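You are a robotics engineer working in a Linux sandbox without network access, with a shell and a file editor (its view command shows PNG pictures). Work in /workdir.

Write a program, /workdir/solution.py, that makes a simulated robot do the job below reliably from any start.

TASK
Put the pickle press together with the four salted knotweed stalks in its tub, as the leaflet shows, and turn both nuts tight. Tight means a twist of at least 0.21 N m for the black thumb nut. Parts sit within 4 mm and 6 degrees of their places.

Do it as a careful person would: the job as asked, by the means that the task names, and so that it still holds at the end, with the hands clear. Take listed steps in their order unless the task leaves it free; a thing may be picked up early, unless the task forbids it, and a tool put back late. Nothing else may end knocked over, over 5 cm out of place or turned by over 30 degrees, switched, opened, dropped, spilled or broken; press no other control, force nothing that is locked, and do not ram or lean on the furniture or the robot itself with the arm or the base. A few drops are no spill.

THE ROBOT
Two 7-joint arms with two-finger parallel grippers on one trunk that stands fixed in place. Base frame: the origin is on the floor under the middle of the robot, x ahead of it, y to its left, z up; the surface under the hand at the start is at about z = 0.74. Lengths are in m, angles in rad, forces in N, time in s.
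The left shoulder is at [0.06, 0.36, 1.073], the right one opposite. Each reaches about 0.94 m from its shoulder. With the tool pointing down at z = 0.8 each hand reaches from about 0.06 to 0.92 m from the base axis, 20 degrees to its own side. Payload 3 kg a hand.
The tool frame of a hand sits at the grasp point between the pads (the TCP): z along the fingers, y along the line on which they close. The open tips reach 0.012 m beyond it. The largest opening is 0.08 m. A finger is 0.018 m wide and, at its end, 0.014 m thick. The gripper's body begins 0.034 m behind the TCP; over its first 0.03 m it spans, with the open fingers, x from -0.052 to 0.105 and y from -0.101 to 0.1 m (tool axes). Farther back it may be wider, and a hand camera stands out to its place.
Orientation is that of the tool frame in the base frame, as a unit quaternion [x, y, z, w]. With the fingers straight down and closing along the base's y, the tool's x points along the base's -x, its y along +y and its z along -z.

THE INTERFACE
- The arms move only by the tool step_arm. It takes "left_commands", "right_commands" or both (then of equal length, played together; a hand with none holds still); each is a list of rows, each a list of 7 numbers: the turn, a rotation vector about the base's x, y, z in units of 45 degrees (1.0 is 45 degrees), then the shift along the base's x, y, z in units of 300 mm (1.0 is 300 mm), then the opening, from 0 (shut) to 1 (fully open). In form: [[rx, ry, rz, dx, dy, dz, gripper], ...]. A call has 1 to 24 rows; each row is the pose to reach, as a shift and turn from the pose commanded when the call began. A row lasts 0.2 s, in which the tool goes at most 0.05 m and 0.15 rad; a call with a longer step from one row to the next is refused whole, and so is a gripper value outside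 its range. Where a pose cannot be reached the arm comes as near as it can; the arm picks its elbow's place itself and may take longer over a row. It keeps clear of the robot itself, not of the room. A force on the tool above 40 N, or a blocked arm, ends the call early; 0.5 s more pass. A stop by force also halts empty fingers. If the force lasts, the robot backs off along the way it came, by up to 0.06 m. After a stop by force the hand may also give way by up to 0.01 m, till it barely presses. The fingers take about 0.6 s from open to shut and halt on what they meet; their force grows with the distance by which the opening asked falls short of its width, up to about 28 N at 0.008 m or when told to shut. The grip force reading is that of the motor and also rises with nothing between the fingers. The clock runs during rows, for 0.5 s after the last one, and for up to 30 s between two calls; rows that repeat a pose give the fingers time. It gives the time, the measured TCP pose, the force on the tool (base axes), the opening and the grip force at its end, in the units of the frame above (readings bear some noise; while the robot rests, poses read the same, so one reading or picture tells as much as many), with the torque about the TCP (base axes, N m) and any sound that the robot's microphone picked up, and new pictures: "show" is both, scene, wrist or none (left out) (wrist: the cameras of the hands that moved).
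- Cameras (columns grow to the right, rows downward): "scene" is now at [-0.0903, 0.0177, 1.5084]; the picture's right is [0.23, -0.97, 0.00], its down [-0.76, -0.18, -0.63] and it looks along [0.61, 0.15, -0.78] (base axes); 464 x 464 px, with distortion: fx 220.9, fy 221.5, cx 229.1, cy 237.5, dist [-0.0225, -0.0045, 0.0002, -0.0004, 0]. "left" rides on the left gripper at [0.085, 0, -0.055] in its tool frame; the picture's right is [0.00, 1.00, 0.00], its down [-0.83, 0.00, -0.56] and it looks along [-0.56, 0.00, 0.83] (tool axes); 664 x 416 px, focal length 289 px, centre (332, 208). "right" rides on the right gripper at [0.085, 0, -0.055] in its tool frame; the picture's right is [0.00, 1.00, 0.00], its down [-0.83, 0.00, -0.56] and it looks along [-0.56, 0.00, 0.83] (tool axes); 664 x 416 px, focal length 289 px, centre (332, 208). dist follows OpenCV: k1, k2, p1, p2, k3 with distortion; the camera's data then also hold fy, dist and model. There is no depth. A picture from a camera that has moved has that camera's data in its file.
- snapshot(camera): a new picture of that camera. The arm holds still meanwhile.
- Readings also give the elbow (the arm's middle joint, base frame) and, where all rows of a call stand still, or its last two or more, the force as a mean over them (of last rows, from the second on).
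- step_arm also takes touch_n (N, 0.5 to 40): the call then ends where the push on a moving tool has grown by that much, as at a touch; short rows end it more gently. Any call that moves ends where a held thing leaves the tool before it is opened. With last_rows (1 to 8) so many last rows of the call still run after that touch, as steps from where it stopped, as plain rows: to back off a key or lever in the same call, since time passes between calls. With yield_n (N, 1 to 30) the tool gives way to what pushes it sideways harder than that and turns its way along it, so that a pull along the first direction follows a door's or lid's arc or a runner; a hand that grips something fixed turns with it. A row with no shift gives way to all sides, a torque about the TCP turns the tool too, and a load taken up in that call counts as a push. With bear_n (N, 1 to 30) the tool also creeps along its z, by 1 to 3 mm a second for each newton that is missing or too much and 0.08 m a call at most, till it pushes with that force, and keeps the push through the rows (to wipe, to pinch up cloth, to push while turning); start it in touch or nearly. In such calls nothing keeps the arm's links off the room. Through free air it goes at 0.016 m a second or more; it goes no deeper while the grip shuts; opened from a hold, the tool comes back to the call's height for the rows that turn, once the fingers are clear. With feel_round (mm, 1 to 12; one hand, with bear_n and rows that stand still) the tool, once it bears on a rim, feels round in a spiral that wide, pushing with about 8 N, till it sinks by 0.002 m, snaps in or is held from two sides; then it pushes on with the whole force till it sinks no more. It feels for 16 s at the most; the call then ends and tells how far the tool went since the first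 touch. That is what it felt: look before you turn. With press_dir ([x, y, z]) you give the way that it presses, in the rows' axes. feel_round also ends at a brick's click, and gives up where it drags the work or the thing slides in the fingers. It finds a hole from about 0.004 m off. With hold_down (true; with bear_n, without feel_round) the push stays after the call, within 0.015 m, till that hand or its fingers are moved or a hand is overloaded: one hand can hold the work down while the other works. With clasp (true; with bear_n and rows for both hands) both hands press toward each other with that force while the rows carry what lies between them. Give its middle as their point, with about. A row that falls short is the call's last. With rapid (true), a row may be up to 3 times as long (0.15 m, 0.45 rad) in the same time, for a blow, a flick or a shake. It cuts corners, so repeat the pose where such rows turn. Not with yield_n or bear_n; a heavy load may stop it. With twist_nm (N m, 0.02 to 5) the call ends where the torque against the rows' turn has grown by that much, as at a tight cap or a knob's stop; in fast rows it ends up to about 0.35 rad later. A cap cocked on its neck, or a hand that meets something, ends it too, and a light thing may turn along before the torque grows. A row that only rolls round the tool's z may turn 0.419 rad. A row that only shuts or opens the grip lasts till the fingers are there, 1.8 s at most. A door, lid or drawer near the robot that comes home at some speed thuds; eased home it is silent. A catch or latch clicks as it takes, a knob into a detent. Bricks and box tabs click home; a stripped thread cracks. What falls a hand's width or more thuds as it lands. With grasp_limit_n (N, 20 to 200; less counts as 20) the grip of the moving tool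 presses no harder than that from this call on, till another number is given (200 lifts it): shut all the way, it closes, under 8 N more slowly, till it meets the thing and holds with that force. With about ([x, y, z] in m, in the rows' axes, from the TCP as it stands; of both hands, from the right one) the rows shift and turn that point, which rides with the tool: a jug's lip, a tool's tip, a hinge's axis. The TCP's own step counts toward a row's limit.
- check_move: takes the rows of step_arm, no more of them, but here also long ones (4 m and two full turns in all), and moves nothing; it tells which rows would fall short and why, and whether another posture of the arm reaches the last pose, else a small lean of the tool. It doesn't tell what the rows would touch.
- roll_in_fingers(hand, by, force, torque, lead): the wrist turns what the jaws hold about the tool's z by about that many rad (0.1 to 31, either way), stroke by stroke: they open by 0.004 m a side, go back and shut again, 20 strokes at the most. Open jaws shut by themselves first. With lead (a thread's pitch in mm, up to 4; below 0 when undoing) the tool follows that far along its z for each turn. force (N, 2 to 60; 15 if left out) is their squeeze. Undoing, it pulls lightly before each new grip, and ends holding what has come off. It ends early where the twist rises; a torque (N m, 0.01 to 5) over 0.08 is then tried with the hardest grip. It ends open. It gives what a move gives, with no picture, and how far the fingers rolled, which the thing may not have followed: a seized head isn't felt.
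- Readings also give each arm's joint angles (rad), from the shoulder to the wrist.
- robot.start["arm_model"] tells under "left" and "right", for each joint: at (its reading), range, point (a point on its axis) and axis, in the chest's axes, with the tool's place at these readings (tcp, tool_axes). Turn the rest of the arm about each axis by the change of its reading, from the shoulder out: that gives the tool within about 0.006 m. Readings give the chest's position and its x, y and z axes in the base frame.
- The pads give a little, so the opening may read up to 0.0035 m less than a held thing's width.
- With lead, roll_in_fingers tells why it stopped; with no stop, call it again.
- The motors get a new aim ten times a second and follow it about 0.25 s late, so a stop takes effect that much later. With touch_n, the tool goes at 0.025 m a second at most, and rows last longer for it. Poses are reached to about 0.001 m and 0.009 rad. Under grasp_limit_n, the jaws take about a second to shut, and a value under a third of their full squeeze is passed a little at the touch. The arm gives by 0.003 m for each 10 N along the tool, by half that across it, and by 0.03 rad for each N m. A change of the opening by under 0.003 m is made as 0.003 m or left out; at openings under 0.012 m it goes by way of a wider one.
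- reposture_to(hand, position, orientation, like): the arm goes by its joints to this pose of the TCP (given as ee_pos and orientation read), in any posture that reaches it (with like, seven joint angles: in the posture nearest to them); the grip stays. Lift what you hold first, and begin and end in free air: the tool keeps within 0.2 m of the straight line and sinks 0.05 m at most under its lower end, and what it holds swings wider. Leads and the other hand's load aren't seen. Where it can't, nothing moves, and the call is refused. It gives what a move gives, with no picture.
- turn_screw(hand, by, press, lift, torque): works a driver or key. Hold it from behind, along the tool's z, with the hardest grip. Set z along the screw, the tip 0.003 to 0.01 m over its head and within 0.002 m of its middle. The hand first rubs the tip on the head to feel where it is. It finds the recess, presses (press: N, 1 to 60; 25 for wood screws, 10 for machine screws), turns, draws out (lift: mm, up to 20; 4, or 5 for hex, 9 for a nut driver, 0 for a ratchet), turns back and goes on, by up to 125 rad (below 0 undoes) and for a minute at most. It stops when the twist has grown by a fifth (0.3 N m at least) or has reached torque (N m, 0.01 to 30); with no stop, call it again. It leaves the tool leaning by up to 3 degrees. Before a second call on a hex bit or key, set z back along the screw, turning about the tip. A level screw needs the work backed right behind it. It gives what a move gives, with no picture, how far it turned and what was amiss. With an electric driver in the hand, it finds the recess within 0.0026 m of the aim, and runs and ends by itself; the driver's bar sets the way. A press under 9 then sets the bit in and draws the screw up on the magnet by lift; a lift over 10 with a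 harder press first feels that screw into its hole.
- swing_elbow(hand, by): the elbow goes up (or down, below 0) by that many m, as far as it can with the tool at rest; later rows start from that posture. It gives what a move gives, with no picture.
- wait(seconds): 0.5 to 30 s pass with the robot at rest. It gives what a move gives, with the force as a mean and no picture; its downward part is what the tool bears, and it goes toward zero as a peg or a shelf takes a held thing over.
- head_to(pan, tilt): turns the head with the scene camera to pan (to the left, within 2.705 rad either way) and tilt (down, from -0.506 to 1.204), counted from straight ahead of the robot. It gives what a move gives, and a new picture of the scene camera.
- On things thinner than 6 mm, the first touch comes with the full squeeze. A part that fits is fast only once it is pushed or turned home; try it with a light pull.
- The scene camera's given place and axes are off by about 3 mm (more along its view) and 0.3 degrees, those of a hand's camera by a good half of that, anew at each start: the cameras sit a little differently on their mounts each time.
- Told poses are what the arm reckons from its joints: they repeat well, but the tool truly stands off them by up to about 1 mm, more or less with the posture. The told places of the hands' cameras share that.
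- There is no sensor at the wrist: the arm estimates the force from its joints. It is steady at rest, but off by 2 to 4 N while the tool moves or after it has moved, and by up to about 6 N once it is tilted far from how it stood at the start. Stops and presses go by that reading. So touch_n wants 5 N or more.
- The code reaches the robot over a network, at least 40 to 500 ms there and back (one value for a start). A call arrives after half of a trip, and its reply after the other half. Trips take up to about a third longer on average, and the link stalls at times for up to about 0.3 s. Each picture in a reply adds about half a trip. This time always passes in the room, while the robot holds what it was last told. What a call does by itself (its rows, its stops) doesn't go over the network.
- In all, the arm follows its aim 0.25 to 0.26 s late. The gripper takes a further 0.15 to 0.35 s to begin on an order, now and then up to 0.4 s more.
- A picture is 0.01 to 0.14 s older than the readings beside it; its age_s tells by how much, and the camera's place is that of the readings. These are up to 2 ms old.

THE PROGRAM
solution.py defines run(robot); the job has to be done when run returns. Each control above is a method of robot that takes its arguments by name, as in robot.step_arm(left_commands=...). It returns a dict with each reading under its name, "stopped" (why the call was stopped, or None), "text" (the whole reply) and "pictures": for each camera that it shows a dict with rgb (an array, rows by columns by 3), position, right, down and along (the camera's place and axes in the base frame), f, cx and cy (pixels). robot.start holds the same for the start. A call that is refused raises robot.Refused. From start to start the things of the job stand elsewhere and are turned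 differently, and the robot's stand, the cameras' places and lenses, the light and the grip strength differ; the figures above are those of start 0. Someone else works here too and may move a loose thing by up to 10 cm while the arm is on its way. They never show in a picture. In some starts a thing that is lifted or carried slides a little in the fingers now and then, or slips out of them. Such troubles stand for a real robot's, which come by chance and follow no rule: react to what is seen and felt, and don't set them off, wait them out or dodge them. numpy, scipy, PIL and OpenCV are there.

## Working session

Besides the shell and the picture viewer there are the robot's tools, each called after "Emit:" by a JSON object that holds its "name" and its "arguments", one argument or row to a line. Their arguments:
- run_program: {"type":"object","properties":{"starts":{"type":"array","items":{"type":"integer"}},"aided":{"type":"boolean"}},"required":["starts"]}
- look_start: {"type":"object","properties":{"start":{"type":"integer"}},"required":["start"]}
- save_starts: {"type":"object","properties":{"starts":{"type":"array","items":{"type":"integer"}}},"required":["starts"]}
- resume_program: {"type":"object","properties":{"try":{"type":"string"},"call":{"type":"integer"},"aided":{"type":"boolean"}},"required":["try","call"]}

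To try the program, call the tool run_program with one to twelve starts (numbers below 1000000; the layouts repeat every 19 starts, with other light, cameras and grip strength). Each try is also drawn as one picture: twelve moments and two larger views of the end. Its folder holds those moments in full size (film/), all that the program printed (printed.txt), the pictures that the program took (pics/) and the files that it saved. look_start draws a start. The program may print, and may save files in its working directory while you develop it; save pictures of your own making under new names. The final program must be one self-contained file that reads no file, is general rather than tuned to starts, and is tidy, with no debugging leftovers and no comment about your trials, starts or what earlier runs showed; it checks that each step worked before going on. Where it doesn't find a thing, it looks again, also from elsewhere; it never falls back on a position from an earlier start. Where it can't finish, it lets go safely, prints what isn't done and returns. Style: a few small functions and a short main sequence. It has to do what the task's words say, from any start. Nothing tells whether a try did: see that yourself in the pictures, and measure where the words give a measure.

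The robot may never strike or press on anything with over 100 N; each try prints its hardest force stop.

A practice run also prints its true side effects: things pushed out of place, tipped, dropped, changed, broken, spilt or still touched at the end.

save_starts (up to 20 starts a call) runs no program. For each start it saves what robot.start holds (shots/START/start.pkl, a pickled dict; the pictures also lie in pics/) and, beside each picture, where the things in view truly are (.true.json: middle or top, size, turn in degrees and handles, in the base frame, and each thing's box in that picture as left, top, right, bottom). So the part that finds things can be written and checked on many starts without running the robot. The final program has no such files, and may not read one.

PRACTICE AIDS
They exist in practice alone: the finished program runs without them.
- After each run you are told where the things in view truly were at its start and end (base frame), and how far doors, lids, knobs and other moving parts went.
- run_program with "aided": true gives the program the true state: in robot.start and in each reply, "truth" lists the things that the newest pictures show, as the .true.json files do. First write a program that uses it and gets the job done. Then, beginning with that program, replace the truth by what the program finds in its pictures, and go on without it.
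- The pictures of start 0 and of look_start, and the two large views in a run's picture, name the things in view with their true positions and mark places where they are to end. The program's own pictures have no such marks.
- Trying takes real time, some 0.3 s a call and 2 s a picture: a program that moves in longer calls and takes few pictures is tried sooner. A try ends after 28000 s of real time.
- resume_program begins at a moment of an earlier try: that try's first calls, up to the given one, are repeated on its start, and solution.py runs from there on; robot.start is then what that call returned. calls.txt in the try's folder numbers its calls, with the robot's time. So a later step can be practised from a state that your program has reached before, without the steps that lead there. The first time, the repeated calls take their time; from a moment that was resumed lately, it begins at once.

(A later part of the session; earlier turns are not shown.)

```bash
cd /workdir && cat src/e_job.py
```

```text
# ---------------------------------------------------------------- the job

AREA = (0.2, 0.9), (-0.6, 0.6)
COUNTS = {LEAFLET: 1, BOARD: 1, TRAY: 1, BASE: 1, PLATE: 1, BAR: 1, GRID: 1, TUB: 1, STALK: 4, NUT: 2, SLEEVE: 2}
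OUTLOOKS = (                           # a camera's x, y to its own side, z, yaw and tilt
    (0.52, 0.25, 1.11, 0, 15), (0.36, 0.25, 1.06, 0, 5), (0.40, 0.37, 1.06, -45, 22), (0.46, 0.14, 1.08, 0, 12))
HOVER = 65 * MM
FLATS = STEPS[-1].grips[0]
NUT_DOWN, STROKE = 97.2 * MM, 240 * DEG
ATTEMPTS = 10


@dataclass(eq=False)
class Held:
    model: Model
    pose: np.ndarray                   # in the tool's frame
    width: float


@dataclass(eq=False)
class Plan:
    cost: float
    arm: Arm
    grip: Grip
    thing: Thing
    start: np.ndarray                  # the thing's pose, turned to suit the grip
    goal: np.ndarray


class Bench:
    """What stands where, and the arms that work there."""

    def __init__(self, robot):
        readings = dict(robot.start)
        self.arms = [Arm(robot, readings, side) for side in ("left", "right")]
        self.base, self.loose, self.seated, self.tight = None, [], [], set()

    def things(self, but=None):
        return [t for t in [self.base, *self.loose, *self.seated] if t and t is not but]

    def obstacles(self, arm, but=None):
        resting_hands = [union(HAND, WRIST).at(other.rest) for other in self.arms if other is not arm]
        return union(TABLETOP, *resting_hands, *(t.solids for t in self.things(but)))

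    def free_seats(self, part):
        places = [self.base.pose @ seat for seat in part.seats]
        return [p for p in places if not any(t.model is part.model and gap(t.pose, p) < 0.01 for t in self.seated)]

    def move_base(self, base):
        if self.base:
            if base.pose[:3, 0] @ self.base.pose[:3, 0] < 0:
                base.pose = base.pose @ turn(180 * DEG * Z)
            for thing in self.seated:
                thing.pose = base.pose @ inv(self.base.pose) @ thing.pose
        self.base = base

    def refit(self, thing, view, spread, arm, method=fit):
        covers = [t.solids for t in self.things(thing) if not t.model.clear]
        if arm.held and not arm.held.model.clear:
            covers.append(arm.held.model.solids.at(view.tool @ arm.held.pose))
        return method(replace(thing, spread=spread), [view], covers)

    def travel(self, arm, target):
        """Go up, across and down, no higher than it takes to pass over everything."""
        points = hand_points(arm.opening or arm.held.width, False)
        if arm.held:
            points = np.vstack([points, apply(arm.held.pose, arm.held.model.solids.skin(15 * MM))])
        solids = union(TABLETOP.at(shift(z=0.055)), *(t.solids for t in self.things()))
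        start = arm.pose
        for level in max(start[2, 3], target[2, 3]) + np.arange(0, 0.2, 0.015):
            up, over = (raised(p, level - p[2, 3]) for p in (start, target))
            if all(solids.distance(apply(p, points)).min() > 22 * MM for p in [up, *arm.path(up, over)]):
                break
        for a, b in ((start, up), (None, over), (over, target)):
            if a is None or gap(a, b) > MM:
                arm.go(b)

    def withdraw(self, *arms):
        for arm in arms:
            if gap(arm.pose, arm.rest) > 0.03:
                self.travel(arm, arm.rest)


def outlook(arm, x, y, z, yaw, tilt):
    """The tool's pose for a view over the table."""
    tool = turn(arm.sign * yaw * DEG * Z) @ turn((34.2 - tilt) * DEG * Y) @ DOWN
    return moved(tool, (x, 0.03 + arm.sign * y, z) - (tool @ MOUNT)[:3, 3])


def survey(bench):
    """Find everything anew with the free hands' cameras; while some part is missing, look from further places."""
    busy = [arm for arm in bench.arms if arm.held]
    bench.withdraw(*busy)
    arms = sorted((arm for arm in bench.arms if not arm.held), key=lambda arm: -gap(arm.pose, arm.rest))
    pictures = {arm: [] for arm in arms}
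    for count, place in enumerate(OUTLOOKS, 1):
        for arm in arms:
            arm.opening = OPEN
            bench.travel(arm, outlook(arm, *place))
            pictures[arm].append(arm.picture())
        if count > 1 and identify(bench, pictures, [BASE] if busy else COUNTS):
            return
    if not bench.base:
        raise Trouble("the base of the press is nowhere to be seen")


def identify(bench, pictures, models):
    """Enter the things of these models that the pictures show; tells whether that is all of them."""
    for arm in pictures:
        if arm.mount is None:
            arm.mount = calibrate(pictures[arm])[0]
    views = [View(picture, OPEN, arm.mount) for arm in pictures for picture in pictures[arm]]
    bench.loose = [t for t in bench.loose if t.model not in models]
    complete = True
    for model in models:
        count = COUNTS[model] - sum(t.model is model for t in bench.seated)
        found = detect(model, views, bench.loose if model in FLAT else bench.things(), count, AREA) if count else []
        complete &= len(found) == count
        if model is not BASE:
            bench.loose += found
        elif found:
            bench.move_base(found[0])
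    return complete


def plans(bench, part, goals, steepest):
    """Ways to take a loose part of this kind to one of the goals, the best first."""
    things = [t for t in bench.loose if t.model is part.model]
    options = []
    for arm, grip in itertools.product(bench.arms, part.grips):
        ends = arm.ranked([goal @ t for goal in goals for t in part.alike], grip, steepest)
        for thing in things if ends else ():
            starts = arm.ranked([thing.pose @ t for t in part.alike], grip, 55 * DEG)
            if starts:
                options.append((grip.cost + starts[0][0] + ends[0][0], arm, grip, thing, starts, ends))

    def complete(_, arm, grip, thing, starts, ends):
        around, others = bench.obstacles(arm), bench.obstacles(arm, thing)
        cost, start = cheapest(starts, lambda p: crowding(p @ grip.pose, grip.opening, around))
        if cost < np.inf:
            more, goal = cheapest(ends, lambda p: release(p @ grip.pose, grip.opening, others, part.fall)[1])
            if more < np.inf:
                return Plan(grip.cost + cost + more, arm, grip, thing, start, goal)

    completed = filter(None, itertools.starmap(complete, sorted(options, key=lambda option: option[0])))
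    while batch := list(itertools.islice(completed, 6)):
        yield from sorted(batch, key=lambda plan: plan.cost)


def choose(bench, part, goals, steepest):
    """The best plan that the arm can carry out, with the other arm out of its way."""
    for plan in plans(bench, part, goals, steepest):
        bench.withdraw(*(arm for arm in bench.arms if arm is not plan.arm))
        take, put = plan.start @ plan.grip.pose, plan.goal @ plan.grip.pose
        over = [raised(p, TABLE + 0.19 - p[2, 3]) for p in (take, put)]
        if plan.arm.reaches(over[0], backed(take, HOVER), take, *over, put):
            return plan
    return None


def clear_spots(bench, model):
    """Upright poses for a part on the table, well away from other things and near the base."""
    solids = union(*(t.solids for t in bench.things() if t.model not in (BOARD, TRAY)))
    stance, reach = model.stances[0][0], np.abs(model.edges[:, :3]).max()
    spots = [shift(x, y, TABLE) @ stance for x in np.arange(0, 0.18, 0.03) + bench.base.pose[0, 3] - 0.05
             for y in np.arange(-0.39, 0.4, 0.03)]
    rooms = solids.distance(np.array([p[:3, 3] for p in spots])) - reach
    spots = [resting(model, spots[i], bench.things()) for i in np.argsort(-np.minimum(rooms, 0.08)) if rooms[i] > 0.01]
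    pegs = union(*(t.solids for t in bench.things()))
    return [t.pose for t in spots if t.spread[2, 2] < MM ** 2
            and pegs.distance(apply(raised(t.pose, 3 * MM), model.solids.skin(4 * MM))).min() > 2 * MM][:12]


def pick(bench, plan):
    """Look at the part from close by, take it and lift it, unless the look shows no room for the fingers."""
    arm, grip, thing = plan.arm, plan.grip, plan.thing
    name = thing.model.name
    thing.pose, arm.opening = plan.start, grip.opening
    bench.travel(arm, backed(thing.pose @ grip.pose, HOVER))
    seen = bench.refit(thing, arm.look(), thing.spread + spread_of((3, 3, 0.7), (0.7, 0.7, 3)), arm, best_fit)
    if seen.match < 0.45:
        raise Trouble(f"the {name} is not where it was")
    thing.pose = seen.pose
    tool = thing.pose @ grip.pose
    if crowding(tool, grip.opening, bench.obstacles(arm)) == np.inf:
        return False
    arm.settle(backed(tool, 25 * MM))
    if arm.feel(tool) > 3.5 * MM:
        raise Trouble(f"the fingers met something on their way to the {name}")
    before = inv(arm.pose) @ thing.pose
    arm.jaws(0)
    if not 0.5 * grip.width < arm.width < grip.width + 5 * MM:
        arm.jaws(grip.opening)
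        raise Trouble(f"the fingers missed the {name}")
    pose = inv(grip.pose)
    pose[[0, 2], 3] = before[[0, 2], 3]
    arm.held = Held(thing.model, pose, arm.width)
    bench.loose.remove(thing)
    arm.feel(raised(arm.pose, 20 * MM))
    return True


def check_hold(arm, view):
    """See how the part truly sits in the fingers: as it was taken, or slid."""
    pose = view.tool @ arm.held.pose
    lever = pose[:3, 3] - view.tool[:3, 3]
    firm, slid = (fit(Thing(arm.held.model, pose, spread_of(*spread, view.tool, lever)), [view], [])
                  for spread in (((0.8, 0.4, 0.8), (0.7, 1, 0.7)), ((4, 0.5, 4), (1.5, 8, 2))))
    arm.held.pose = inv(view.tool) @ (slid if slid.match > firm.match + 0.05 else firm).pose


def check_base(bench, arm, view):
    """Refresh the base's pose; tells whether it still stands about where it did."""
    base = bench.refit(bench.base, view, spread_of((2, 2, 0.8), (0.3, 0.3, 1.5)), arm)
    if base.match > 0.45:
        bench.move_base(base)
    return base.match > 0.45


def aim(bench, arm, part, seat, opening):
    """The tool's pose for letting the held part go at this seat, and how far above the seat that is."""
    tool = bench.base.pose @ seat @ inv(arm.held.pose)
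    lift, cost = release(tool, opening, bench.obstacles(arm), part.fall)
    if cost == np.inf:
        raise Trouble(f"the {part.model.name} has slid too far in the fingers")
    return raised(tool, lift), lift


def insert(arm, tool, lift):
    """Lower the held part to its seat, feeling round for the way in if it lands on a rim."""
    deep = tool if lift else raised(tool, -1.5 * MM)
    if arm.feel(deep) > 4.5 * MM:
        arm.play([arm.pose] * 2, bear_n=9, feel_round=4, press_dir=[0, 0, -1])
        arm.feel(raised(arm.pose, deep[2, 3] - arm.pose[2, 3]))
    return arm.pose[2, 3] - tool[2, 3] < 3 * MM


def let_go(arm, opening):
    arm.held = None
    arm.jaws(opening)
    arm.feel(backed(arm.pose, 15 * MM))
    arm.go(backed(arm.pose, HOVER - 15 * MM))


def place(bench, part, plan):
    """Bring the held part over its seat, line it up by sight, lower it, let go and see that it sits."""
    arm, opening, name = plan.arm, plan.grip.opening, part.model.name
    seat = inv(bench.base.pose) @ plan.goal
    over_rods = max(part.depth, ROD_TOP * MM - seat[2, 3]) + 25 * MM
    for _ in range(3):
        tool, lift = aim(bench, arm, part, seat, opening)
        bench.travel(arm, raised(tool, over_rods - lift))
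        view = arm.look()
        check_hold(arm, view)
        if not check_base(bench, arm, view):
            survey(bench)
            continue
        tool, lift = aim(bench, arm, part, seat, opening)
        arm.go(raised(tool, max(part.depth - lift, 0) + 10 * MM))
        view = arm.look()
        check_hold(arm, view)
        check_base(bench, arm, view)
        tool, lift = aim(bench, arm, part, seat, opening)
        arm.settle(raised(tool, max(part.depth - lift, 0) + 4 * MM))
        if insert(arm, tool, lift):
            break
        arm.feel(raised(arm.pose, part.depth + 10 * MM))
    else:
        raise Trouble(f"the {name} does not go into its place")
    let_go(arm, opening)
    view = arm.look()
    thing = Thing(part.model, bench.base.pose @ seat, spread_of(2, 3))
    bench.seated.append(thing)
    check_base(bench, arm, view)
    seen = bench.refit(thing, view, thing.spread, arm, best_fit if part.model is NUT else fit)
    if seen.match < 0.3 or gap(seen.pose, thing.pose) > 4 * MM or angle(seen.pose[:3, 2], thing.pose[:3, 2]) > 6 * DEG:
        bench.seated.remove(thing)
        raise Trouble(f"the {name} does not sit in its place")


def set_down(bench, arm, goal, opening):
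    """Stand the held part on the table."""
    bench.travel(arm, raised(goal @ inv(arm.held.pose), 20 * MM))
    check_hold(arm, arm.look())
    tool = goal @ inv(arm.held.pose)
    arm.go(raised(tool, 8 * MM))
    arm.feel(raised(tool, -2 * MM))
    bench.loose.append(Thing(arm.held.model, goal, spread_of((2, 2, 0.6), (0.5, 0.5, 3))))
    let_go(arm, opening)


def unload(bench):
    """Put down whatever a hand still holds, on a clear spot."""
    for arm in bench.arms:
        if arm.held:
            grip = Grip(inv(arm.held.pose), arm.held.width, min(OPEN, arm.held.width + 12 * MM), 0)
            goals = [spot @ t if arm.held.model.size < 0.03 else moved(spot, turned=a * Z)
                     for spot in clear_spots(bench, arm.held.model) for a, t in zip(yaws(360, 30), spins(30))]
            solids = bench.obstacles(arm)
            goal = cheapest(arm.ranked(goals, grip, 60 * DEG), lambda p: crowding(p @ grip.pose, grip.opening, solids))[1]
            if goal is not None:
                set_down(bench, arm, goal, grip.opening)


def fit_one(bench, part):
    """Put one more part of this kind in its place, by way of a clear spot if one grip can't do it."""
    for _ in range(4):
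        if plan := choose(bench, part, bench.free_seats(part), 30 * DEG):
            if pick(bench, plan):
                return place(bench, part, plan)
        elif plan := choose(bench, part, clear_spots(bench, part.model), 55 * DEG):
            if pick(bench, plan):
                set_down(bench, plan.arm, plan.goal, plan.grip.opening)
        else:
            break
    raise Trouble(f"no {part.model.name} can be taken")


def wind_up(arm, nut):
    """The tool's pose on the nut's flats from which a whole stroke can be turned."""
    tool = nut.pose @ FLATS.pose
    spin = arm.easy_yaw(tool) + STROKE / 2 - arm.yaw(tool)
    return moved(tool, turned=(spin - wrap(spin, 60 * DEG)) * Z)


def check_nut(bench, arm, nut):
    """See how high the nut stands on its rod, and how it is turned; tells its height over the bar."""
    view = arm.look()
    if not check_base(bench, arm, view):
        raise Trouble("the press is not where it was")
    seen = bench.refit(nut, view, spread_of((0.4, 0.4, 3), (0.5, 0.5, 5)), arm, best_fit)
    if seen.match < 0.4:
        raise Trouble("a nut is not to be seen on its rod")
    nut.pose = shift(*nut.pose[:2, 3], seen.pose[2, 3]) @ turn(np.arctan2(seen.pose[1, 0], seen.pose[0, 0]) * Z)
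    return (inv(bench.base.pose) @ nut.pose)[2, 3] - NUT_DOWN


def tighten(bench, nut):
    """Screw a nut down: briskly at first, slowly near the bar, and with a fresh grip up to the full twist."""
    arm = min(bench.arms, key=lambda arm: np.linalg.norm(arm.stretch(nut.pose @ FLATS.pose)) + 0.1 * -gap(arm.pose, arm.rest))
    bench.withdraw(*(other for other in bench.arms if other is not arm))
    arm.opening = FLATS.opening
    above = shift(*nut.pose[:3, 3]) @ turn(arm.easy_yaw(nut.pose @ FLATS.pose) * Z) @ DOWN
    bench.travel(arm, backed(above, HOVER))
    height = check_nut(bench, arm, nut)
    arm.roll(arm.yaw(wind_up(arm, nut)) - arm.yaw(arm.pose))
    arm.settle(backed(wind_up(arm, nut), 25 * MM))
    if arm.feel(wind_up(arm, nut)) > 3 * MM:
        raise Trouble("the fingers met something on their way to a nut")
    snug = nut in bench.tight
    for _ in range(20):
        arm.settle(wind_up(arm, nut))
        arm.jaws(0)
        if abs(arm.width - FLATS.width - 2 * MM) > 4 * MM:
            raise Trouble("the fingers missed a nut")
        start = arm.yaw(arm.pose)
        if snug:
            stopped = arm.roll(-36 * DEG, 1.5 * DEG, twist_nm=0.35)
        elif height > 1.6 * PITCH:
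            stopped = arm.roll(-STROKE, twist_nm=0.3)
        else:
            stopped = arm.roll(-STROKE, 5 * DEG, twist_nm=0.2)
        spin = arm.yaw(arm.pose) - start
        height += PITCH * spin / (2 * np.pi)
        nut.pose = moved(nut.pose, PITCH * spin / (2 * np.pi) * Z, spin * Z)
        arm.jaws(FLATS.opening)
        if snug and stopped:
            break
        snug = stopped
        arm.roll(arm.yaw(wind_up(arm, nut)) - arm.yaw(arm.pose))
    else:
        raise Trouble("a nut turns without getting tight")
    arm.go(backed(arm.pose, 45 * MM))
    if check_nut(bench, arm, nut) > 2 * MM:
        raise Trouble("a nut is stuck above the bar")
    bench.tight.add(nut)


def stand_clear(bench):
    """Take the hands up out of the work, and put down what they hold."""
    for arm in bench.arms:
        if not arm.held and not arm.opening:
            arm.jaws(arm.width + 10 * MM)
        if arm.pose[2, 3] < TABLE + 0.17:
            arm.feel(raised(arm.pose, 30 * MM))
    unload(bench)


def assemble(bench):
    """Take stock, and carry on with the leaflet's steps from wherever the work stands."""
    stand_clear(bench)
    survey(bench)
    for part in STEPS:
        while bench.free_seats(part):
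            fit_one(bench, part)
    nuts = [thing for thing in bench.seated if thing.model is NUT]
    for nut in nuts + nuts[:1]:
        tighten(bench, nut)


def undone(bench):
    missing = [part.model.name for part in STEPS if not bench.base or bench.free_seats(part)]
    return ", ".join([f"fitting the {name}" for name in missing] + ["tightening the nuts"])


def run(robot):
    bench = Bench(robot)
    for _ in range(ATTEMPTS):
        try:
            assemble(bench)
            print("The press is put together and both nuts are tight.")
            break
        except (Trouble, robot.Refused) as trouble:
            print(f"Taking stock again: {trouble}.")
    else:
        print(f"Not done: {undone(bench)}.")
        with suppress(Trouble, robot.Refused):
            stand_clear(bench)
    with suppress(Trouble, robot.Refused):
        bench.withdraw(*bench.arms)
```

```bash
cd /workdir && cat dev/hook.py dev/replay.py dev/build.py dev/lg.sh dev/t_plan.py dev/t_det.py dev/data.py dev/draw.py
```

```text
# ---- DEV HOOKS
import pickle, traceback, time as _time
class _S: n=0; k=-1; t=0; truth=None; pic=None; recs=[]; log=None; rd={}
def _log(*a):
    if _S.log is None: _S.log=open('log.txt','w',buffering=1)
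    print(f'[{_S.n} {_S.t:.0f}s]',*a,file=_S.log)
class _Proxy:
    def __init__(s,r): s._r=r; s.start=r.start; s.Refused=r.Refused
    def __getattr__(s,k):
        def f(**kw):
            _S.n+=1; r=getattr(s._r,k)(**kw); _S.t=r.get('t',_S.t)
            if r.get('truth'): _S.truth=r['truth']
            if k=='snapshot': _S.k+=1; _S.pic=f"{_S.n:03d}_{kw['camera']}"
            if k=='check_move' and 'fall short' in r['text']: _log('  check:',r['text'][:230])
            if k=='step_arm':
                h='left' if 'left_commands' in kw else 'right'
                ex={a:b for a,b in r.items() if not a.startswith(('left','right','chest','head','pic','stopped')) and a not in('t','text','stopped','truth')}
                if ex or (r['stopped'] and 'as much as was asked' not in r['stopped']) or 'twist_nm' in kw or 'feel_round' in kw: _log('  step',{a:b for a,b in kw.items() if 'commands' not in a},(r['stopped'] or '')[:70],ex or '','T',r[h+'_wrist_torque'][2],'F',r[h+'_wrist_force'],'w',r[h+'_gripper_width'],'q7',r[h+'_joint angles'][6],'z',r[h+'_ee_pos'][2])
            return r
        return f
_NAME={'press base':'base','pickle tub':'tub','drain grid':'grid','pressing plate':'plate','salted knotweed stalk':'stalk','press bar':'bar','bamboo sleeve':'sleeve','black thumb nut':'nut'}
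_CZ=dict(base=58,plate=17.6,bar=7.9,grid=9.5,tub=22.5,stalk=0,sleeve=0,nut=8.5)
def _err(model,pose):
    T=[t for t in _S.truth or [] if _NAME.get(t['name'])==model.name]
    if not T: return ''
    c=apply(pose,_CZ[model.name]*MM*Z); t=min(T,key=lambda t:np.linalg.norm(c-t['centre']))
    return f"err{((c-t['centre'])*1e3).round(1)} yaw{t['yaw']:.0f}"
def _d(a,b): return f"d{((b[:3,3]-a[:3,3])*1e3).round(1)} r{(rotvec(a,b)/DEG).round(1)}"
def _wrap(name,after=None,before=None,owner=None):
    f=getattr(owner,name) if owner else globals()[name]
    def g(*a,**k):
        s=before(*a,**k) if before else None
        r=f(*a,**k)
        if after: after(r,s,*a,**k)
        return r
    if owner: setattr(owner,name,g)
    else: globals()[name]=g
np.set_printoptions(suppress=True,linewidth=200)
def _fit_after(r,s,thing,views,others):
    if len(views)==1 and thing.model is not PADS:
        _S.recs.append(dict(n=_S.n,k=_S.k,pic=_S.pic,model=thing.model.name,pose=thing.pose,spread=thing.spread,others=[(o.pose,o.half,o.round) for o in others],mount=inv(views[0].tool)@views[0].pose,width=_S.width,out=r.pose,match=r.match,truth=_S.truth))
_wrap('fit',_fit_after)
_wrap('look',before=lambda arm:setattr(_S,'width',arm.width),owner=Arm)
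_wrap('refit',lambda r,s,b,t,*a:_log(f' refit {t.model.name} m{r.match:.2f}',_d(t.pose,r.pose),_err(t.model,r.pose)),owner=Bench)
_wrap('check_hold',lambda r,s,arm,v:_log(' hold',' '.join(f"m{x['match']:.2f}" for x in _S.recs[-2:]),_d(v.tool@s,v.tool@arm.held.pose),_err(arm.held.model,v.tool@arm.held.pose)) if arm.held else None,lambda arm,v:arm.held.pose)
_wrap('pick',lambda r,s,b,p:_log(' picked',r,p.arm.width),lambda b,p:_log(f"PICK {p.thing.model.name} {p.arm.side} at {p.start[:3,3].round(3)} g{[i for q in STEPS for i,g in enumerate(q.grips) if g is p.grip]} cost {p.cost:.1f} lean {angle((p.start@p.grip.pose)[:3,2],-Z)/DEG:.0f},{angle((p.goal@p.grip.pose)[:3,2],-Z)/DEG:.0f}"))
_wrap('insert',lambda r,s,arm,tool,lift:_log(' insert',r,f'lift {lift*1e3:.1f} from',s,'to',_d(tool,arm.pose)),lambda arm,tool,lift:_d(tool,arm.pose))
_wrap('identify',lambda r,s,b,p,m:_log('identify',r,' '.join(f'{t.model.name[:3]}{t.match:.2f}' for t in b.things())))
_wrap('set_down',before=lambda b,arm,goal,*a:_log('SET DOWN',goal[:3,3].round(3)))
_wrap('tighten',before=lambda b,n:_log('TIGHTEN'))
_wrap('check_nut',lambda r,s,*a:_log(f' nut height {r*1e3:.2f}'))
_wrap('roll',lambda r,s,arm,by,*a,**k:_log(f' rolled {(arm.yaw(arm.pose)-s)/DEG:.0f} of {by/DEG:.0f}') if k else None,lambda arm,*a,**k:arm.yaw(arm.pose),owner=Arm)
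_wrap('__init__',before=lambda s,m:_log('TROUBLE',m),owner=Trouble)
_run=run
def run(robot):
    try: _run(_Proxy(robot))
    except Exception: _log(traceback.format_exc()); print('CRASH',traceback.format_exc()[-300:])
    finally: _log('END'); pickle.dump(_S.recs,open('recs.pkl','wb'))
import sys,pickle,glob; sys.path[:0]=['dev','.']
from data import *; from build import source; import draw
exec(source('e'))
MOD={m.name:m for m in COUNTS}
CZ=dict(base=58,plate=17.6,bar=7.9,grid=9.5,tub=22.5,stalk=0,sleeve=0,nut=8.5)
def recs(run):
    out=pickle.load(open(f'runs/{run}/recs.pkl','rb'))
    L=[l.split() for l in open(f'runs/{run}/calls.txt')]; sn=[int(l[0]) for l in L if l[-1]=='snapshot']
    fs=[f.split('/')[-1][:-4] for f in sorted(glob.glob(f'runs/{run}/pics/*.png'),key=lambda f:int(f.split('/')[-1].split('_')[0])) if '/000_' not in f]
    for r in out: r['run']=run; r['pic']=fs[r['k']] if 'k' in r else fs[sn.index(r['n'])]
    return out
@lru_cache(30)
def _pic(run,name): return pic(f"runs/{run}/pics/{name}.png")
def view_of(r): return View(_pic(r['run'],r['pic']),r['width'],r['mount'])
def others(r): return [Solids(*o) for o in r['others']]
def terr(r,pose):
    T=[t for t in r['truth'] or [] if NAME.get(t['name'])==r['model']]
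    if not T: return np.full(3,np.nan)
    c=apply(pose,CZ[r['model']]*MM*Z); t=min(T,key=lambda t:np.linalg.norm(c-t['centre'])); return (c-t['centre'])*1e3
def show(rs,cols=4,size=380,f='/workdir/v/s0.png',key='out',**k):
    ims=[]
    for r in rs:
        im=draw.overlay(globals(),view_of(r),Thing(MOD[r['model']],r[key],None,r['match']),others(r),size=size,**k); cv2.putText(im,f"{r['run'][-7:]} {r['n']}",(3,30),0,.45,(255,255,0),1); ims.append(im)
    draw.sheet(ims,cols,f)
import glob,sys
def source(upto='z'): return ''.join(open(f).read() for f in sorted(glob.glob('/workdir/src/*.py')) if f.split('/')[-1][0]<=upto)
if __name__=='__main__':
    s=source(); print(len(s.split('\n')),'lines')
    if 'final' not in sys.argv: s+=open('/workdir/dev/hook.py').read()
    for f in sys.argv[1:]:
        if f.endswith('.py'): s+=open(f).read()
    compile(s,'s','exec'); open('/workdir/solution.py','w').write(s)
#!/bin/bash
# lg.sh rundir [pattern]
grep -v "  step {}\|  step {'touch_n" $1/log.txt | sed -E 's/\{"(left|right) joints allow[^]]*\]\}?,?//' | grep -E "${2:-.}" | cut -c1-${3:-170}
import sys,time,pickle; sys.path[:0]=['dev','.']
from data import *; from build import source
exec(source('e'))
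MM_={m.name:m for m in COUNTS}
class Fake: pass
def bench_of(i):
    r=Fake(); r.start=pickle.load(open(f'shots/{i}/start.pkl','rb')); b=Bench(r)
    for n,p,s in pickle.load(open(f'dev/world{i}.pkl','rb'))[0]:
        t=Thing(MM_[n],p,s)
        if n=='base': b.base=t
        else: b.loose.append(t)
    return b
def desc(pl,part):
    a,b=pl.start@pl.grip.pose,pl.goal@pl.grip.pose
    return f"{part.model.name[:3]}{pl.arm.side[0].upper()}g{part.grips.index(pl.grip)}:{pl.cost:.1f}"+(f"({angle(a[:3,2],-Z)/DEG:.0f},{angle(b[:3,2],-Z)/DEG:.0f})" if max(angle(a[:3,2],-Z),angle(b[:3,2],-Z))>3*DEG else '')
if __name__=='__main__':
  for i in (map(int,sys.argv[1:]) if len(sys.argv)>1 else range(19)):
    b=bench_of(i); t0=time.time(); o=[]
    for part in STEPS:
        for _ in range(8):
            if not b.free_seats(part): break
            pl=next(plans(b,part,b.free_seats(part),30*DEG),None)
            if pl: b.loose.remove(pl.thing); b.seated.append(Thing(part.model,pl.goal,None)); o.append(desc(pl,part)); continue
            pl=next(plans(b,part,clear_spots(b,part.model),55*DEG),None)
            if not pl: o.append(part.model.name+' NONE'); break
            b.loose.remove(pl.thing); b.loose.append(Thing(part.model,pl.goal,None)); o.append('VIA-'+desc(pl,part))
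    print(i,f'{time.time()-t0:.0f}s',' '.join(o),flush=True)
import sys,time,pickle; sys.path[:0]=['dev','.']
from data import *; from build import source
exec(source('c'))
M=dict(leaflet=LEAFLET,board=BOARD,tray=TRAY,base=BASE,plate=PLATE,bar=BAR,grid=GRID,tub=TUB,stalk=STALK,nut=NUT,sleeve=SLEEVE)
CZ=dict(leaflet=(0,96.5,133),board=(0,0,9),tray=(0,0,13),base=(0,0,58),plate=(0,0,18),bar=(0,0,8),grid=(0,0,9.5),tub=(0,0,22.5),stalk=(0,0,0),sleeve=(0,0,0),nut=(0,0,8.5))
E=[]; ST={k:[] for k in M}
for i in (map(int,sys.argv[1:]) if len(sys.argv)>1 else range(19)):
    P={h:[pic(f'{rundir(i)}/pics/{n}_{h}.png') for n in('000','001','002')] for h in('left','right')}
    t0=time.time(); mounts={h:calibrate(P[h])[0] for h in P}; E+=[(inv(MOUNT)@m)[:3,3]*1e3 for m in mounts.values()]
    views=[View(p,.08,mounts[h]) for h in P for p in P[h]]
    tr=truth(i); things=[]; o=[]
    for k,m in M.items():
        T=[t for t in tr if t['kind']==k]; n=len(T)
        F=detect(m,views,things,n,((.2,.9),(-.6,.6))); things+=F[:n]
        for f in F[:n]:
            c=apply(f.pose,np.array(CZ[k])*MM); j=int(np.argmin([np.linalg.norm(c-t['centre']) for t in T])); t=T[j]; e=(c-t['centre'])*1e3
            ax=f.pose[:3,2] if k=='stalk' else f.pose[:3,0]; dy=wrap(np.arctan2(ax[1],ax[0])/DEG-t['yaw'],60 if k=='nut' else 180)*(k!='sleeve')
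            if k=='nut': dy=wrap(dy-30,60)
            tilt=angle(f.pose[:3,2],Z)/DEG; tilt=abs(90-tilt) if k=='stalk' else tilt
            ST[k].append([*e,dy,f.match,0,0])
            if np.linalg.norm(e)>3 or abs(dy)>3 or (k!='stalk' and abs(tilt-t['tilt'])>3): o.append(f"{k} e{e.round(0)} yaw{dy:.0f} tilt{tilt:.0f}/{t['tilt']} m{f.match:.2f}")
        if len(F)<n: o.append(k+' MISS')
    print(i,f'{time.time()-t0:.1f}s',' | '.join(o))
    pickle.dump(([(t.model.name,t.pose,t.spread) for t in things],mounts),open(f'dev/world{i}.pkl','wb'))
print(np.mean(E,0))
for k,s in ST.items():
    s=np.array(s); print(k,'med',np.median(s[:,:4],0).round(1),'mad',np.median(np.abs(s[:,:4]-np.median(s[:,:4],0)),0).round(1),'match',np.percentile(s[:,4],[0,50,100]).round(2),'merit',np.percentile(s[:,5],[0,10,50]).round(2),'false',np.percentile(s[:,6],[50,90,100]).round(2))
import json,glob,cv2,numpy as np
NAME={'press base':'base','pickle tub':'tub','drain grid':'grid','pressing plate':'plate','salted knotweed stalk':'stalk','press bar':'bar','bamboo sleeve':'sleeve','black thumb nut':'nut','pickle press leaflet':'leaflet','pickling board':'board','fittings board':'tray'}
def pic(f):
    j=json.load(open(f[:-4]+'.json')); j['rgb']=cv2.imread(f)[:,:,::-1].copy(); return j
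def rundir(i): return f'/workdir/runs/{"007" if i<12 else "008"}_start{i}'
def truth(i): return [dict(t,kind=NAME[t['name']]) for t in json.load(open(f'/workdir/shots/{i}/pics/000_scene.true.json'))['things']]
import cv2,numpy as np
def overlay(G,view,thing,others=(),size=380,pad=25,gain=1.25,dots=True):
    e=G['visible_edges'](thing.model,thing.pose,view,list(others)); allp=view.project(G['apply'](thing.pose,thing.model.edges[:,:3]))
    lo=np.clip(allp.min(0)-pad,0,view.shape-20); hi=np.clip(allp.max(0)+pad,20,view.shape); c=(lo+hi)/2; r=max(hi-lo)/2; s=size/2/r
    M=np.array([[-s,0,size/2+s*c[0]],[0,-s,size/2+s*c[1]]]); im=cv2.warpAffine(np.clip(view.image[:,:,::-1]*gain,0,255).astype(np.uint8),M,(size,size),flags=cv2.INTER_CUBIC)
    if len(e) and dots:
        w=G['carried'](thing.pose,e); a,off,st=G['strongest'](view,w,3); p=view.project(w[:,:3])@M[:,:2].T+M[:,2]
        for q,o,t in zip(p,off,st): cv2.circle(im,(int(q[0]*4+.5),int(q[1]*4+.5)),5,(0,255,0) if t>.5 and abs(o)<1 else (0,255,255) if t>.5 else (0,0,255),-1,cv2.LINE_AA,2)
    cv2.putText(im,f'{thing.model.name} {thing.match:.2f}',(3,14),0,.5,(255,255,0),1)
    return im
def sheet(ims,cols,f='/workdir/v/s0.png'):
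    ims=list(ims)
    while len(ims)%cols: ims.append(np.zeros_like(ims[0]))
    cv2.imwrite(f,np.vstack([np.hstack(ims[r:r+cols]) for r in range(0,len(ims),cols)]))
```

```bash
cd /workdir; ls runs; ls runs/009_start0 runs/009_start0/film; dev/lg.sh runs/009_start1 'PICK|insert|TROUBLE|check|identify|SET|feel_round|refit|hold' 150 | head -130
```

```text
002_start0
003_start0
004_start0
005_start0
006_start0
007_start0
007_start1
007_start10
007_start11
007_start2
007_start3
007_start4
007_start5
007_start6
007_start7
007_start8
007_start9
008_start12
008_start13
008_start14
008_start15
008_start16
008_start17
008_start18
009_start0
009_start1
runs/009_start0:
calls.txt
film
film.png
log.txt
pics
printed.txt
recs.pkl
solution.py

runs/009_start0/film:
00_0s.png
01_41s.png
02_84s.png
03_121s.png
04_168s.png
05_230s.png
06_285s.png
07_392s.png
08_537s.png
09_668s.png
10_789s.png
11_908s.png
[12 10s] identify True bas0.77 lea0.81 pic0.69 fit0.91 pla0.85 bar0.73 gri0.98 tub0.89 sta0.80 sta0.78 sta0.75 sta0.73 nut0.91 nut0.85 sle0.87 sle0.79
[15 19s] PICK tub left at [0.445 0.314 0.749] g[0] cost 0.2 lean 0,0
[18 23s]  refit tub m0.79 d[-0.4  0.1 -0. ] r[-0.2  0.7 -0.1] err[-0.1 -0.6  0.6] yaw-88
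[27 34s]  hold m0.60 m0.65 d[-0.6  0.1  0.1] r[0.2 1.1 0.1] err[ 1.2 -0.5 -1.2] yaw-20
[27 34s]  refit base m0.70 d[ 1.1  1.3 -0.3] r[ 0.1 -0.2  0.1] err[ 0.2  0.1 -0.4] yaw160
[29 36s]  hold m0.58 m0.61 d[-0.3  0.  -0. ] r[ 0.   0.4 -0.1] err[ 0.5 -0.5 -0.9] yaw-19
[29 36s]  refit base m0.72 d[ 0.1  0.1 -0.2] r[-0.1  0.  -0. ] err[ 0.2  0.3 -0.6] yaw160
[33 40s]  insert True lift 0.0 from d[ 0.1  0.7 12.1] r[0.  0.2 0. ] to d[-0.1 -0.4  1. ] r[-0.1  0.2  0. ]
[37 43s]  refit base m0.77 d[ 0.1  0.1 -0.2] r[ 0.1 -0.   0. ] err[ 0.3  0.3 -0.9] yaw161
[37 43s]  refit tub m0.80 d[ 0.1 -0.4  0.3] r[-0.6  1.1 -0.2] err[ 0.8  0.1 -0.4] yaw-19
[38 43s] PICK grid left at [0.292 0.309 0.748] g[2] cost 2.4 lean 13,12
[41 46s]  refit grid m0.92 d[ 0.1 -0.2  0.4] r[-0.5 -1.   0.1] err[-0.2 -0.5 -0.4] yaw-111
[50 57s]  hold m0.80 m0.82 d[0.  0.1 0.1] r[-0.1  0.1  0. ] err[-0.2  0.1 -1.2] yaw161
[50 57s]  refit base m0.87 d[ 0.1 -0.7 -0.1] r[-0.  -0.  -0.1] err[ 0.4 -0.4 -1. ] yaw161
[52 58s]  hold m0.82 m0.84 d[0.  0.  0.1] r[-0. -0.  0.] err[ 0.2 -0.1 -1.3] yaw160
[52 58s]  refit base m0.87 d[ 0.   0.5 -0.1] r[ 0. -0.  0.] err[ 0.4  0.1 -1.1] yaw161
[55 62s]  insert True lift 0.0 from d[ 0.1  0.2 46.5] r[-0.1  0.2  0.2] to d[ 0.4 -0.7  0.7] r[-0.1  0.1 -0.1]
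[59 66s]  refit base m0.80 d[-0.2 -0.1  0. ] r[-0. -0.  0.] err[ 0.2  0.  -1. ] yaw161
[59 66s]  refit grid m0.91 d[ 0.4 -1.1  0.4] r[ 0.2 -0.2 -0. ] err[-0.5 -0.1 -0.7] yaw161
[62 73s] PICK stalk right at [0.4   0.164 0.757] g[0] cost 2.6 lean 0,0
[65 79s]  refit stalk m0.88 d[ 1.3 -1.   0. ] r[ 0.  -0.   0.2] err[ 1.2 -0.4  0.1] yaw-88
[72 88s]  hold m0.79 m0.85 d[-1.5  0.4  1.3] r[0.4 1.3 0.1] err[-1.   0.5  1.2] yaw-109
[72 88s]  refit base m0.75 d[ 0.  -0.   0.2] r[0.2 0.1 0.1] err[ 0.3 -0.2 -0.9] yaw161
[74 89s]  hold m0.84 m0.85 d[0.  0.1 0. ] r[ 0.1 -0.   0. ] err[-0.6  0.8  0.4] yaw-109
[74 89s]  refit base m0.62 d[-1.   0.1 -0. ] r[-0.1  0.1 -0.1] err[-0.7  0.  -0.9] yaw161
[76 91s]  insert True lift 33.0 from d[-0.1  0.3 13.2] r[ 0.1 -0.2  0.1] to d[ 0.2 -0.4  0. ] r[-0.   0.3 -0. ]
[80 94s]  refit base m0.63 d[ 0.7 -0.3  0.2] r[-0.   0.   0.1] err[-0.  -0.3 -0.7] yaw161
[80 94s]  refit stalk m0.67 d[ 0.2 -0.5  0.8] r[-0.2  0.  -0.2] err[-1.   0.5 -0.1] yaw-109
[83 99s] PICK stalk left at [0.595 0.205 0.748] g[0] cost 2.4 lean 0,0
[86 104s]  refit stalk m0.97 d[ 0.6 -0.7  0. ] r[0.  0.  0.1] err[-0.1  0.2 -1.1] yaw94
[93 113s]  hold m0.76 m0.88 d[-1.9  0.5  1.7] r[ 0.5  1.8 -0.6] err[-1.1  0.1  0.9] yaw70
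[93 113s]  refit base m0.67 d[-0.4  0.4 -0. ] r[ 0.   0.1 -0.2] err[-0.3  0.  -0.8] yaw161
[95 114s]  hold m0.85 m0.85 d[ 0.  -0.   0.1] r[ 0.1 -0.  -0. ] err[-1.1  0.2  0.3] yaw71
[95 114s]  refit base m0.73 d[ 0.5  0.1 -0.3] r[ 0.  -0.1  0. ] err[ 0.1  0.2 -1.1] yaw161
[99 117s]  insert True lift 32.5 from d[-0.5 -0.4 14. ] r[-0.   0.  -0.3] to d[-0.3 -0.1 -0.1] r[-0.4  0.1  0.1]
[103 120s]  refit base m0.69 d[ 0.3  0.4 -0. ] r[ 0.1 -0.2  0.1] err[ 0.2  0.4 -1.1] yaw161
[103 120s]  refit stalk m0.93 d[ 1.  -0.9  0.8] r[ 0.2 -0.1  0.5] err[ 0.5  0.3 -0.3] yaw71
[104 120s] PICK stalk left at [0.542 0.025 0.748] g[0] cost 2.3 lean 0,0
[108 125s]  refit stalk m0.93 d[ 0.1 -0.9  0.1] r[-0.   0.  -0.1] err[ 0.1  0.  -0.1] yaw64
[115 133s]  hold m0.80 m0.85 d[-1.3  0.5  1.5] r[0.5 0.9 0.1] err[-1.1  1.   0.8] yaw71
[115 133s]  refit base m0.68 d[-0.2  0.5 -0.1] r[0.1 0.1 0.6] err[ 0.1  0.8 -1.2] yaw161
[117 134s]  hold m0.56 m0.62 d[-4.   1.4  3. ] r[0.2 0.9 0.2] err[-5.4  2.4  3.9] yaw71
[117 134s]  refit base m0.83 d[ 0.3 -0.8 -0.1] r[-0.1 -0.1 -0.7] err[ 0.3  0.2 -1.4] yaw161
[119 136s]  insert True lift 36.0 from d[0.  0.  9.6] r[-0.1 -0.  -0.3] to d[ 0.4  0.7 -0.5] r[-0.1  0.1  0.4]
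[123 140s]  refit base m0.75 d[-0.2  0.  -0. ] r[-0. -0.  0.] err[ 0.1  0.2 -1.4] yaw161
[123 140s]  refit stalk m0.89 d[ 1.6 -0.5  1.1] r[-0.1 -0.   0.4] err[-0.6  0.1 -0.3] yaw71
[124 140s] PICK stalk left at [0.456 0.166 0.757] g[0] cost 2.4 lean 0,0
[127 144s]  refit stalk m0.90 d[ 0.4 -0.1 -0. ] r[-0.1 -0.   0.2] err[0.3 0.6 0. ] yaw-88
[136 154s]  hold m0.81 m0.85 d[-0.2  0.1  0.3] r[0.  0.1 0. ] err[-0.4  0.4  0. ] yaw-110
[136 154s]  refit base m0.70 d[-0.6  0.3  0.1] r[-0.1  0.  -0. ] err[-0.5  0.6 -1.3] yaw161
[138 155s]  hold m0.62 m0.70 d[-2.5  0.8  1.9] r[ 0.7  2.1 -0.4] err[-2.8  1.   1.4] yaw-110
[138 155s]  refit base m0.79 d[ 0.7 -0.1  0. ] r[-0.1 -0.1 -0.1] err[ 0.1  0.5 -1.3] yaw161
[142 159s]  insert True lift 34.0 from d[-0.2 -0.8 11.9] r[-0.  -0.3 -0.3] to d[-0.8  0.4 -0.4] r[ 0.  0. -0.]
[146 162s]  refit base m0.77 d[ 0.  -0.1  0. ] r[0.  0.  0.1] err[ 0.2  0.5 -1.2] yaw161
[146 162s]  refit stalk m0.73 d[-0.  -0.1  0.5] r[-0.1  0.   0.3] err[ 0.4  0.3 -0.8] yaw-109
[147 162s] PICK plate left at [0.291 0.138 0.748] g[0] cost 0.2 lean 0,0
[150 164s]  refit plate m0.84 d[0.6 0.2 0.3] r[ 0.1 -0.   0.2] err[ 0.  -0.2 -0.7] yaw15
[159 174s]  hold m0.71 m0.78 d[0.4 0.1 0.7] r[ 0.3 -0.2 -0.1] err[ 0.6  0.5 -0.7] yaw-19
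[159 174s]  refit base m0.89 d[ 0.4 -0.7  0.1] r[-0.1 -0.  -0. ] err[ 0.6 -0.1 -1.1] yaw161
[161 175s]  hold m0.80 m0.80 d[-0.   0.1 -0. ] r[0.  0.  0.1] err[ 0.3  0.1 -0.5] yaw-19
[161 175s]  refit base m0.77 d[-0.1  0.5 -0.1] r[ 0.1 -0.1  0.1] err[ 0.4  0.3 -1.2] yaw161
[164 178s]  insert True lift 0.0 from d[-0.1  0.2 23.5] r[-0.4  0.3  0.1] to d[ 0.3 -0.2  1.4] r[-0.2 -0.1  0.1]
[168 181s]  refit base m0.77 d[-0.4  0.2 -0.1] r[ 0.1  0.1 -0. ] err[ 0.2  0.4 -1.3] yaw160
[168 181s]  refit plate m0.78 d[ 0.3 -0.6  1. ] r[-0.   0.3  0.2] err[ 0.6  0.8 -0.7] yaw-19
[171 188s] PICK sleeve right at [ 0.43  -0.243  0.78 ] g[0] cost 0.9 lean 0,0
[174 191s]  refit sleeve m0.81 d[0.2 0.7 0.2] r[-0.  -0.1 -1.4] err[-0.3 -0.2 -0.2] yaw-118
[181 198s]  hold m0.75 m0.85 d[-0.5  0.   1.5] r[ 0.3 -0.3 -0. ] err[-0.8 -0.3  1.2] yaw-104
[181 198s]  refit base m0.78 d[-0.3 -1.   0.1] r[-0.2  0.  -0.1] err[-0.1 -0.3 -1.2] yaw160
[183 199s]  hold m0.85 m0.87 d[-0. -0.  0.] r[-0.  0.  0.] err[-0.9 -0.8  0.7] yaw-104
[183 199s]  refit base m0.72 d[-0.1 -0.4  0.1] r[-0.2  0.  -0.1] err[-0.2 -0.5 -1.1] yaw160
[185 205s]  insert True lift 2.0 from d[-0.4 -0.2 97.7] r[-0.1  0.2  0.1] to d[0.1 0.1 0.8] r[-0.2  0.1 -0.2]
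[189 208s]  refit base m0.79 d[ 0.1 -0.4  0. ] r[-0.1  0.   0.3] err[-0.  -0.9 -1.1] yaw161
[189 208s]  refit sleeve m0.78 d[-1.1 -0.2  1.1] r[ 0.3  0.2 -0.2] err[-0.7 -0.3 -0.5] yaw-104
[190 208s] PICK sleeve right at [ 0.536 -0.146  0.77 ] g[0] cost 0.9 lean 0,0
[193 212s]  refit sleeve m0.89 d[ 0.2 -0.2  0.1] r[ 0.  -0.2  0.3] err[-0.2  0.2 -0.4] yaw-143
[201 221s]  hold m0.76 m0.79 d[ 0.2 -0.1  0.1] r[-0.1 -0.3  0. ] err[ 0.5 -0.1 -0.1] yaw-133
[201 221s]  refit base m0.77 d[-0.4  0.9  0.2] r[ 0.1  0.1 -0. ] err[-0.3 -0.  -0.9] yaw161
[203 222s]  hold m0.78 m0.78 d[ 0.  -0.   0.1] r[-0.  -0.1 -0. ] err[ 0.5 -0.1  0.1] yaw-133
[203 222s]  refit base m0.78 d[0.2 0.1 0.2] r[ 0.1 -0.   0.1] err[-0.2 -0.  -0.7] yaw161
[207 236s]   step {'bear_n': 9, 'feel_round': 4, 'press_dir': [0, 0, -1]} stopped in row 2 (right hand): it sank and bears again, or is held fro  'the
[208 236s]  insert True lift 1.0 from d[ 0.1 -0.1 98.5] r[ 0.1  0.2 -0.3] to d[ 2.2  0.9 -0.3] r[-0.7  1.5 -0.5]
[212 240s]  refit base m0.78 d[-0.1  0.1  0.1] r[ 0.1 -0.1 -0. ] err[-0.3 -0.  -0.6] yaw161
[212 240s]  refit sleeve m0.82 d[ 0.1 -0.4  1.6] r[ 0.5 -0.3 -0.2] err[-0.7 -0.3  0.3] yaw-116
[213 240s] PICK bar right at [ 0.385 -0.296  0.749] g[10] cost 1.0 lean 0,0
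[217 244s]  refit bar m0.91 d[-0.1  0.6  0.1] r[-0.   0.1  0.1] err[-0.4 -0.4  0.1] yaw0
[225 256s]  hold m0.87 m0.89 d[ 0.3 -0.1  0. ] r[-0.1  0.   0. ] err[ 1.  -0.1 -0.5] yaw160
[225 256s]  refit base m0.52 d[ 0.1 -0.2 -0.5] r[-0.  -0.  -0.3] err[-0.3 -0.2 -1.1] yaw161
[227 257s]  hold m0.86 m0.90 d[ 0.2 -0.2  0.3] r[-0.2 -0.2 -0.1] err[ 1.3 -0.2  0.2] yaw160
[227 257s]  refit base m0.60 d[ 1.2 -0.   0.1] r[0.  0.1 0. ] err[ 0.9 -0.3 -1. ] yaw161
[232 262s]  insert True lift 0.0 from d[-0.3 -0.2 38.1] r[0.1 0.2 0.1] to d[0.2 0.2 2.1] r[0.1 0.1 0.1]
[236 266s]  refit base m0.55 d[-0.8  0.4 -0.2] r[-0.  -0.   0.1] err[ 0.1  0.2 -1.2] yaw161
[236 266s]  refit bar m0.88 d[ 1.1 -0.   1.4] r[ 0.4  0.7 -0.1] err[ 1.3 -0.9  0.2] yaw160
[237 266s] PICK nut right at [ 0.376 -0.246  0.749] g[0] cost 0.2 lean 0,0
[240 269s]  refit nut m0.89 d[ 0.3  0.7 -0. ] r[ 0.1 -0.   0.9] err[0.2 0.1 0.6] yaw107
[249 279s]  hold m0.84 m0.87 d[-0.1  0.1  0.2] r[ 0.2  0.1 -0. ] err[0.3 0.7 0.4] yaw71
[249 279s]  refit base m0.75 d[ 0.3 -0.3 -0.1] r[-0.   0.1 -0.4] err[ 0.5 -0.1 -1.3] yaw161
[251 280s]  hold m0.85 m0.87 d[ 0. -0.  0.] r[ 0.1 -0.  -0. ] err[-0.2  0.7 -0.5] yaw71
[251 280s]  refit base m0.85 d[0.3 0.3 0.2] r[-0.1  0.   0.6] err[ 0.8  0.3 -1.1] yaw161
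[256 284s]  insert True lift 0.0 from d[ 0.1 -0.1 15.3] r[-0.1  0.3  0.3] to d[-0.6 -0.1  1.5] r[ 0.2 -0.1 -0.1]
[260 288s]  refit base m0.75 d[ 0.1 -0.4  0.2] r[0.  0.1 0. ] err[ 0.9 -0.2 -0.9] yaw161
[260 288s]  refit nut m0.89 d[-0.6  0.4  0.6] r[ 0.3 -0.1  1.1] err[-0.   0.4 -0.1] yaw71
[263 293s] PICK nut left at [ 0.242 -0.232  0.743] g[0] cost 0.3 lean 0,0
[266 300s]  refit nut m0.84 d[-1.2  1.1 -2.4] r[-0.1 -0.2  1.3] err[-0.7  0.3  1.2] yaw-179
[275 310s]  hold m0.70 m0.84 d[ 0.8 -0.9  0.4] r[-0.6 -0.5 -0.1] err[-0.3  0.1 -0.3] yaw131
[275 310s]  refit base m0.84 d[ 0.1  0.4 -0.4] r[ 0.   0.  -0.1] err[ 1.   0.2 -1.3] yaw161
[277 311s]  hold m0.85 m0.85 d[ 0.  0. -0.] r[ 0.  0. -0.] err[ 0.4 -0.2 -0.3] yaw131
[277 311s]  refit base m0.82 d[-0.7 -0.8  0.1] r[ 0.  -0.   0.3] err[ 0.3 -0.6 -1.2] yaw161
[281 315s]  insert True lift 0.0 from d[ 0.1 -0.4 15. ] r[-0.1 -0.1 -0.4] to d[-0.3  0.   1.4] r[-0.2 -0.3  0.1]
[285 318s]  refit base m0.92 d[ 1.   0.2 -0.2] r[ 0.1  0.  -0.4] err[ 1.4 -0.5 -1.3] yaw161
[285 318s]  refit nut m0.90 d[-0.5 -0.1  0.6] r[ 0.3 -0.2  1.5] err[ 0.3 -0.1 -1. ] yaw131
[288 321s]  refit base m0.67 d[0.  0.5 0.4] r[ 0.   0.1 -0.2] err[ 1.4  0.  -0.9] yaw161
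[288 321s]  refit nut m0.74 d[-0.2  0.   1.2] r[-0.  -0.   0.2] err[1.2 0.8 0.6] yaw71
[360 446s]  refit base m0.81 d[ 0.3 -0.4  0. ] r[-0.  -0.2 -0.8] err[ 1.6  0.7 -0.9] yaw159
[360 446s]  refit nut m0.85 d[-0.1 -0.1 -0.5] r[-0.   0.   1.6] err[ 0.7  0.4 -0.7] yaw44
[365 456s]  refit base m0.69 d[-0.5 -1.2  0.1] r[-0.  -0.  -0.1] err[ 1.  -0.5 -0.8] yaw159
[365 456s]  refit nut m0.77 d[-0.2 -0.   0.5] r[-0.  -0.1  1.5] err[ 0.7  0.7 -0.3] yaw130
[450 597s]  refit base m0.83 d[ 0.5  0.3 -0.2] r[ 0.1 -0.  -0.3] err[-0.5 -0.3 -1. ] yaw159
[450 597s]  refit nut m0.76 d[ 0.  -0.1 -0.1] r[-0.1  0.  -3.1] err[ 0.3  0.3 -1.2] yaw113
[453 600s]  refit base m0.80 d[0.4 0.1 0.2] r[ 0.1  0.  -0.2] err[-0.  -0.3 -0.8] yaw159
[453 600s]  refit nut m0.86 d[-0.   0.   1.1] r[ 0.  -0.  -0.1] err[0.5 0.3 0.5] yaw44
[462 610s]  refit base m0.74 d[0.2 0.2 0.2] r[-0.   0.1 -0. ] err[ 0.3  0.9 -0.6] yaw159
[462 610s]  refit nut m0.83 d[-0.   0.   0.1] r[-0.1  0.1  0.1] err[0.9 0.6 0.9] yaw43
```

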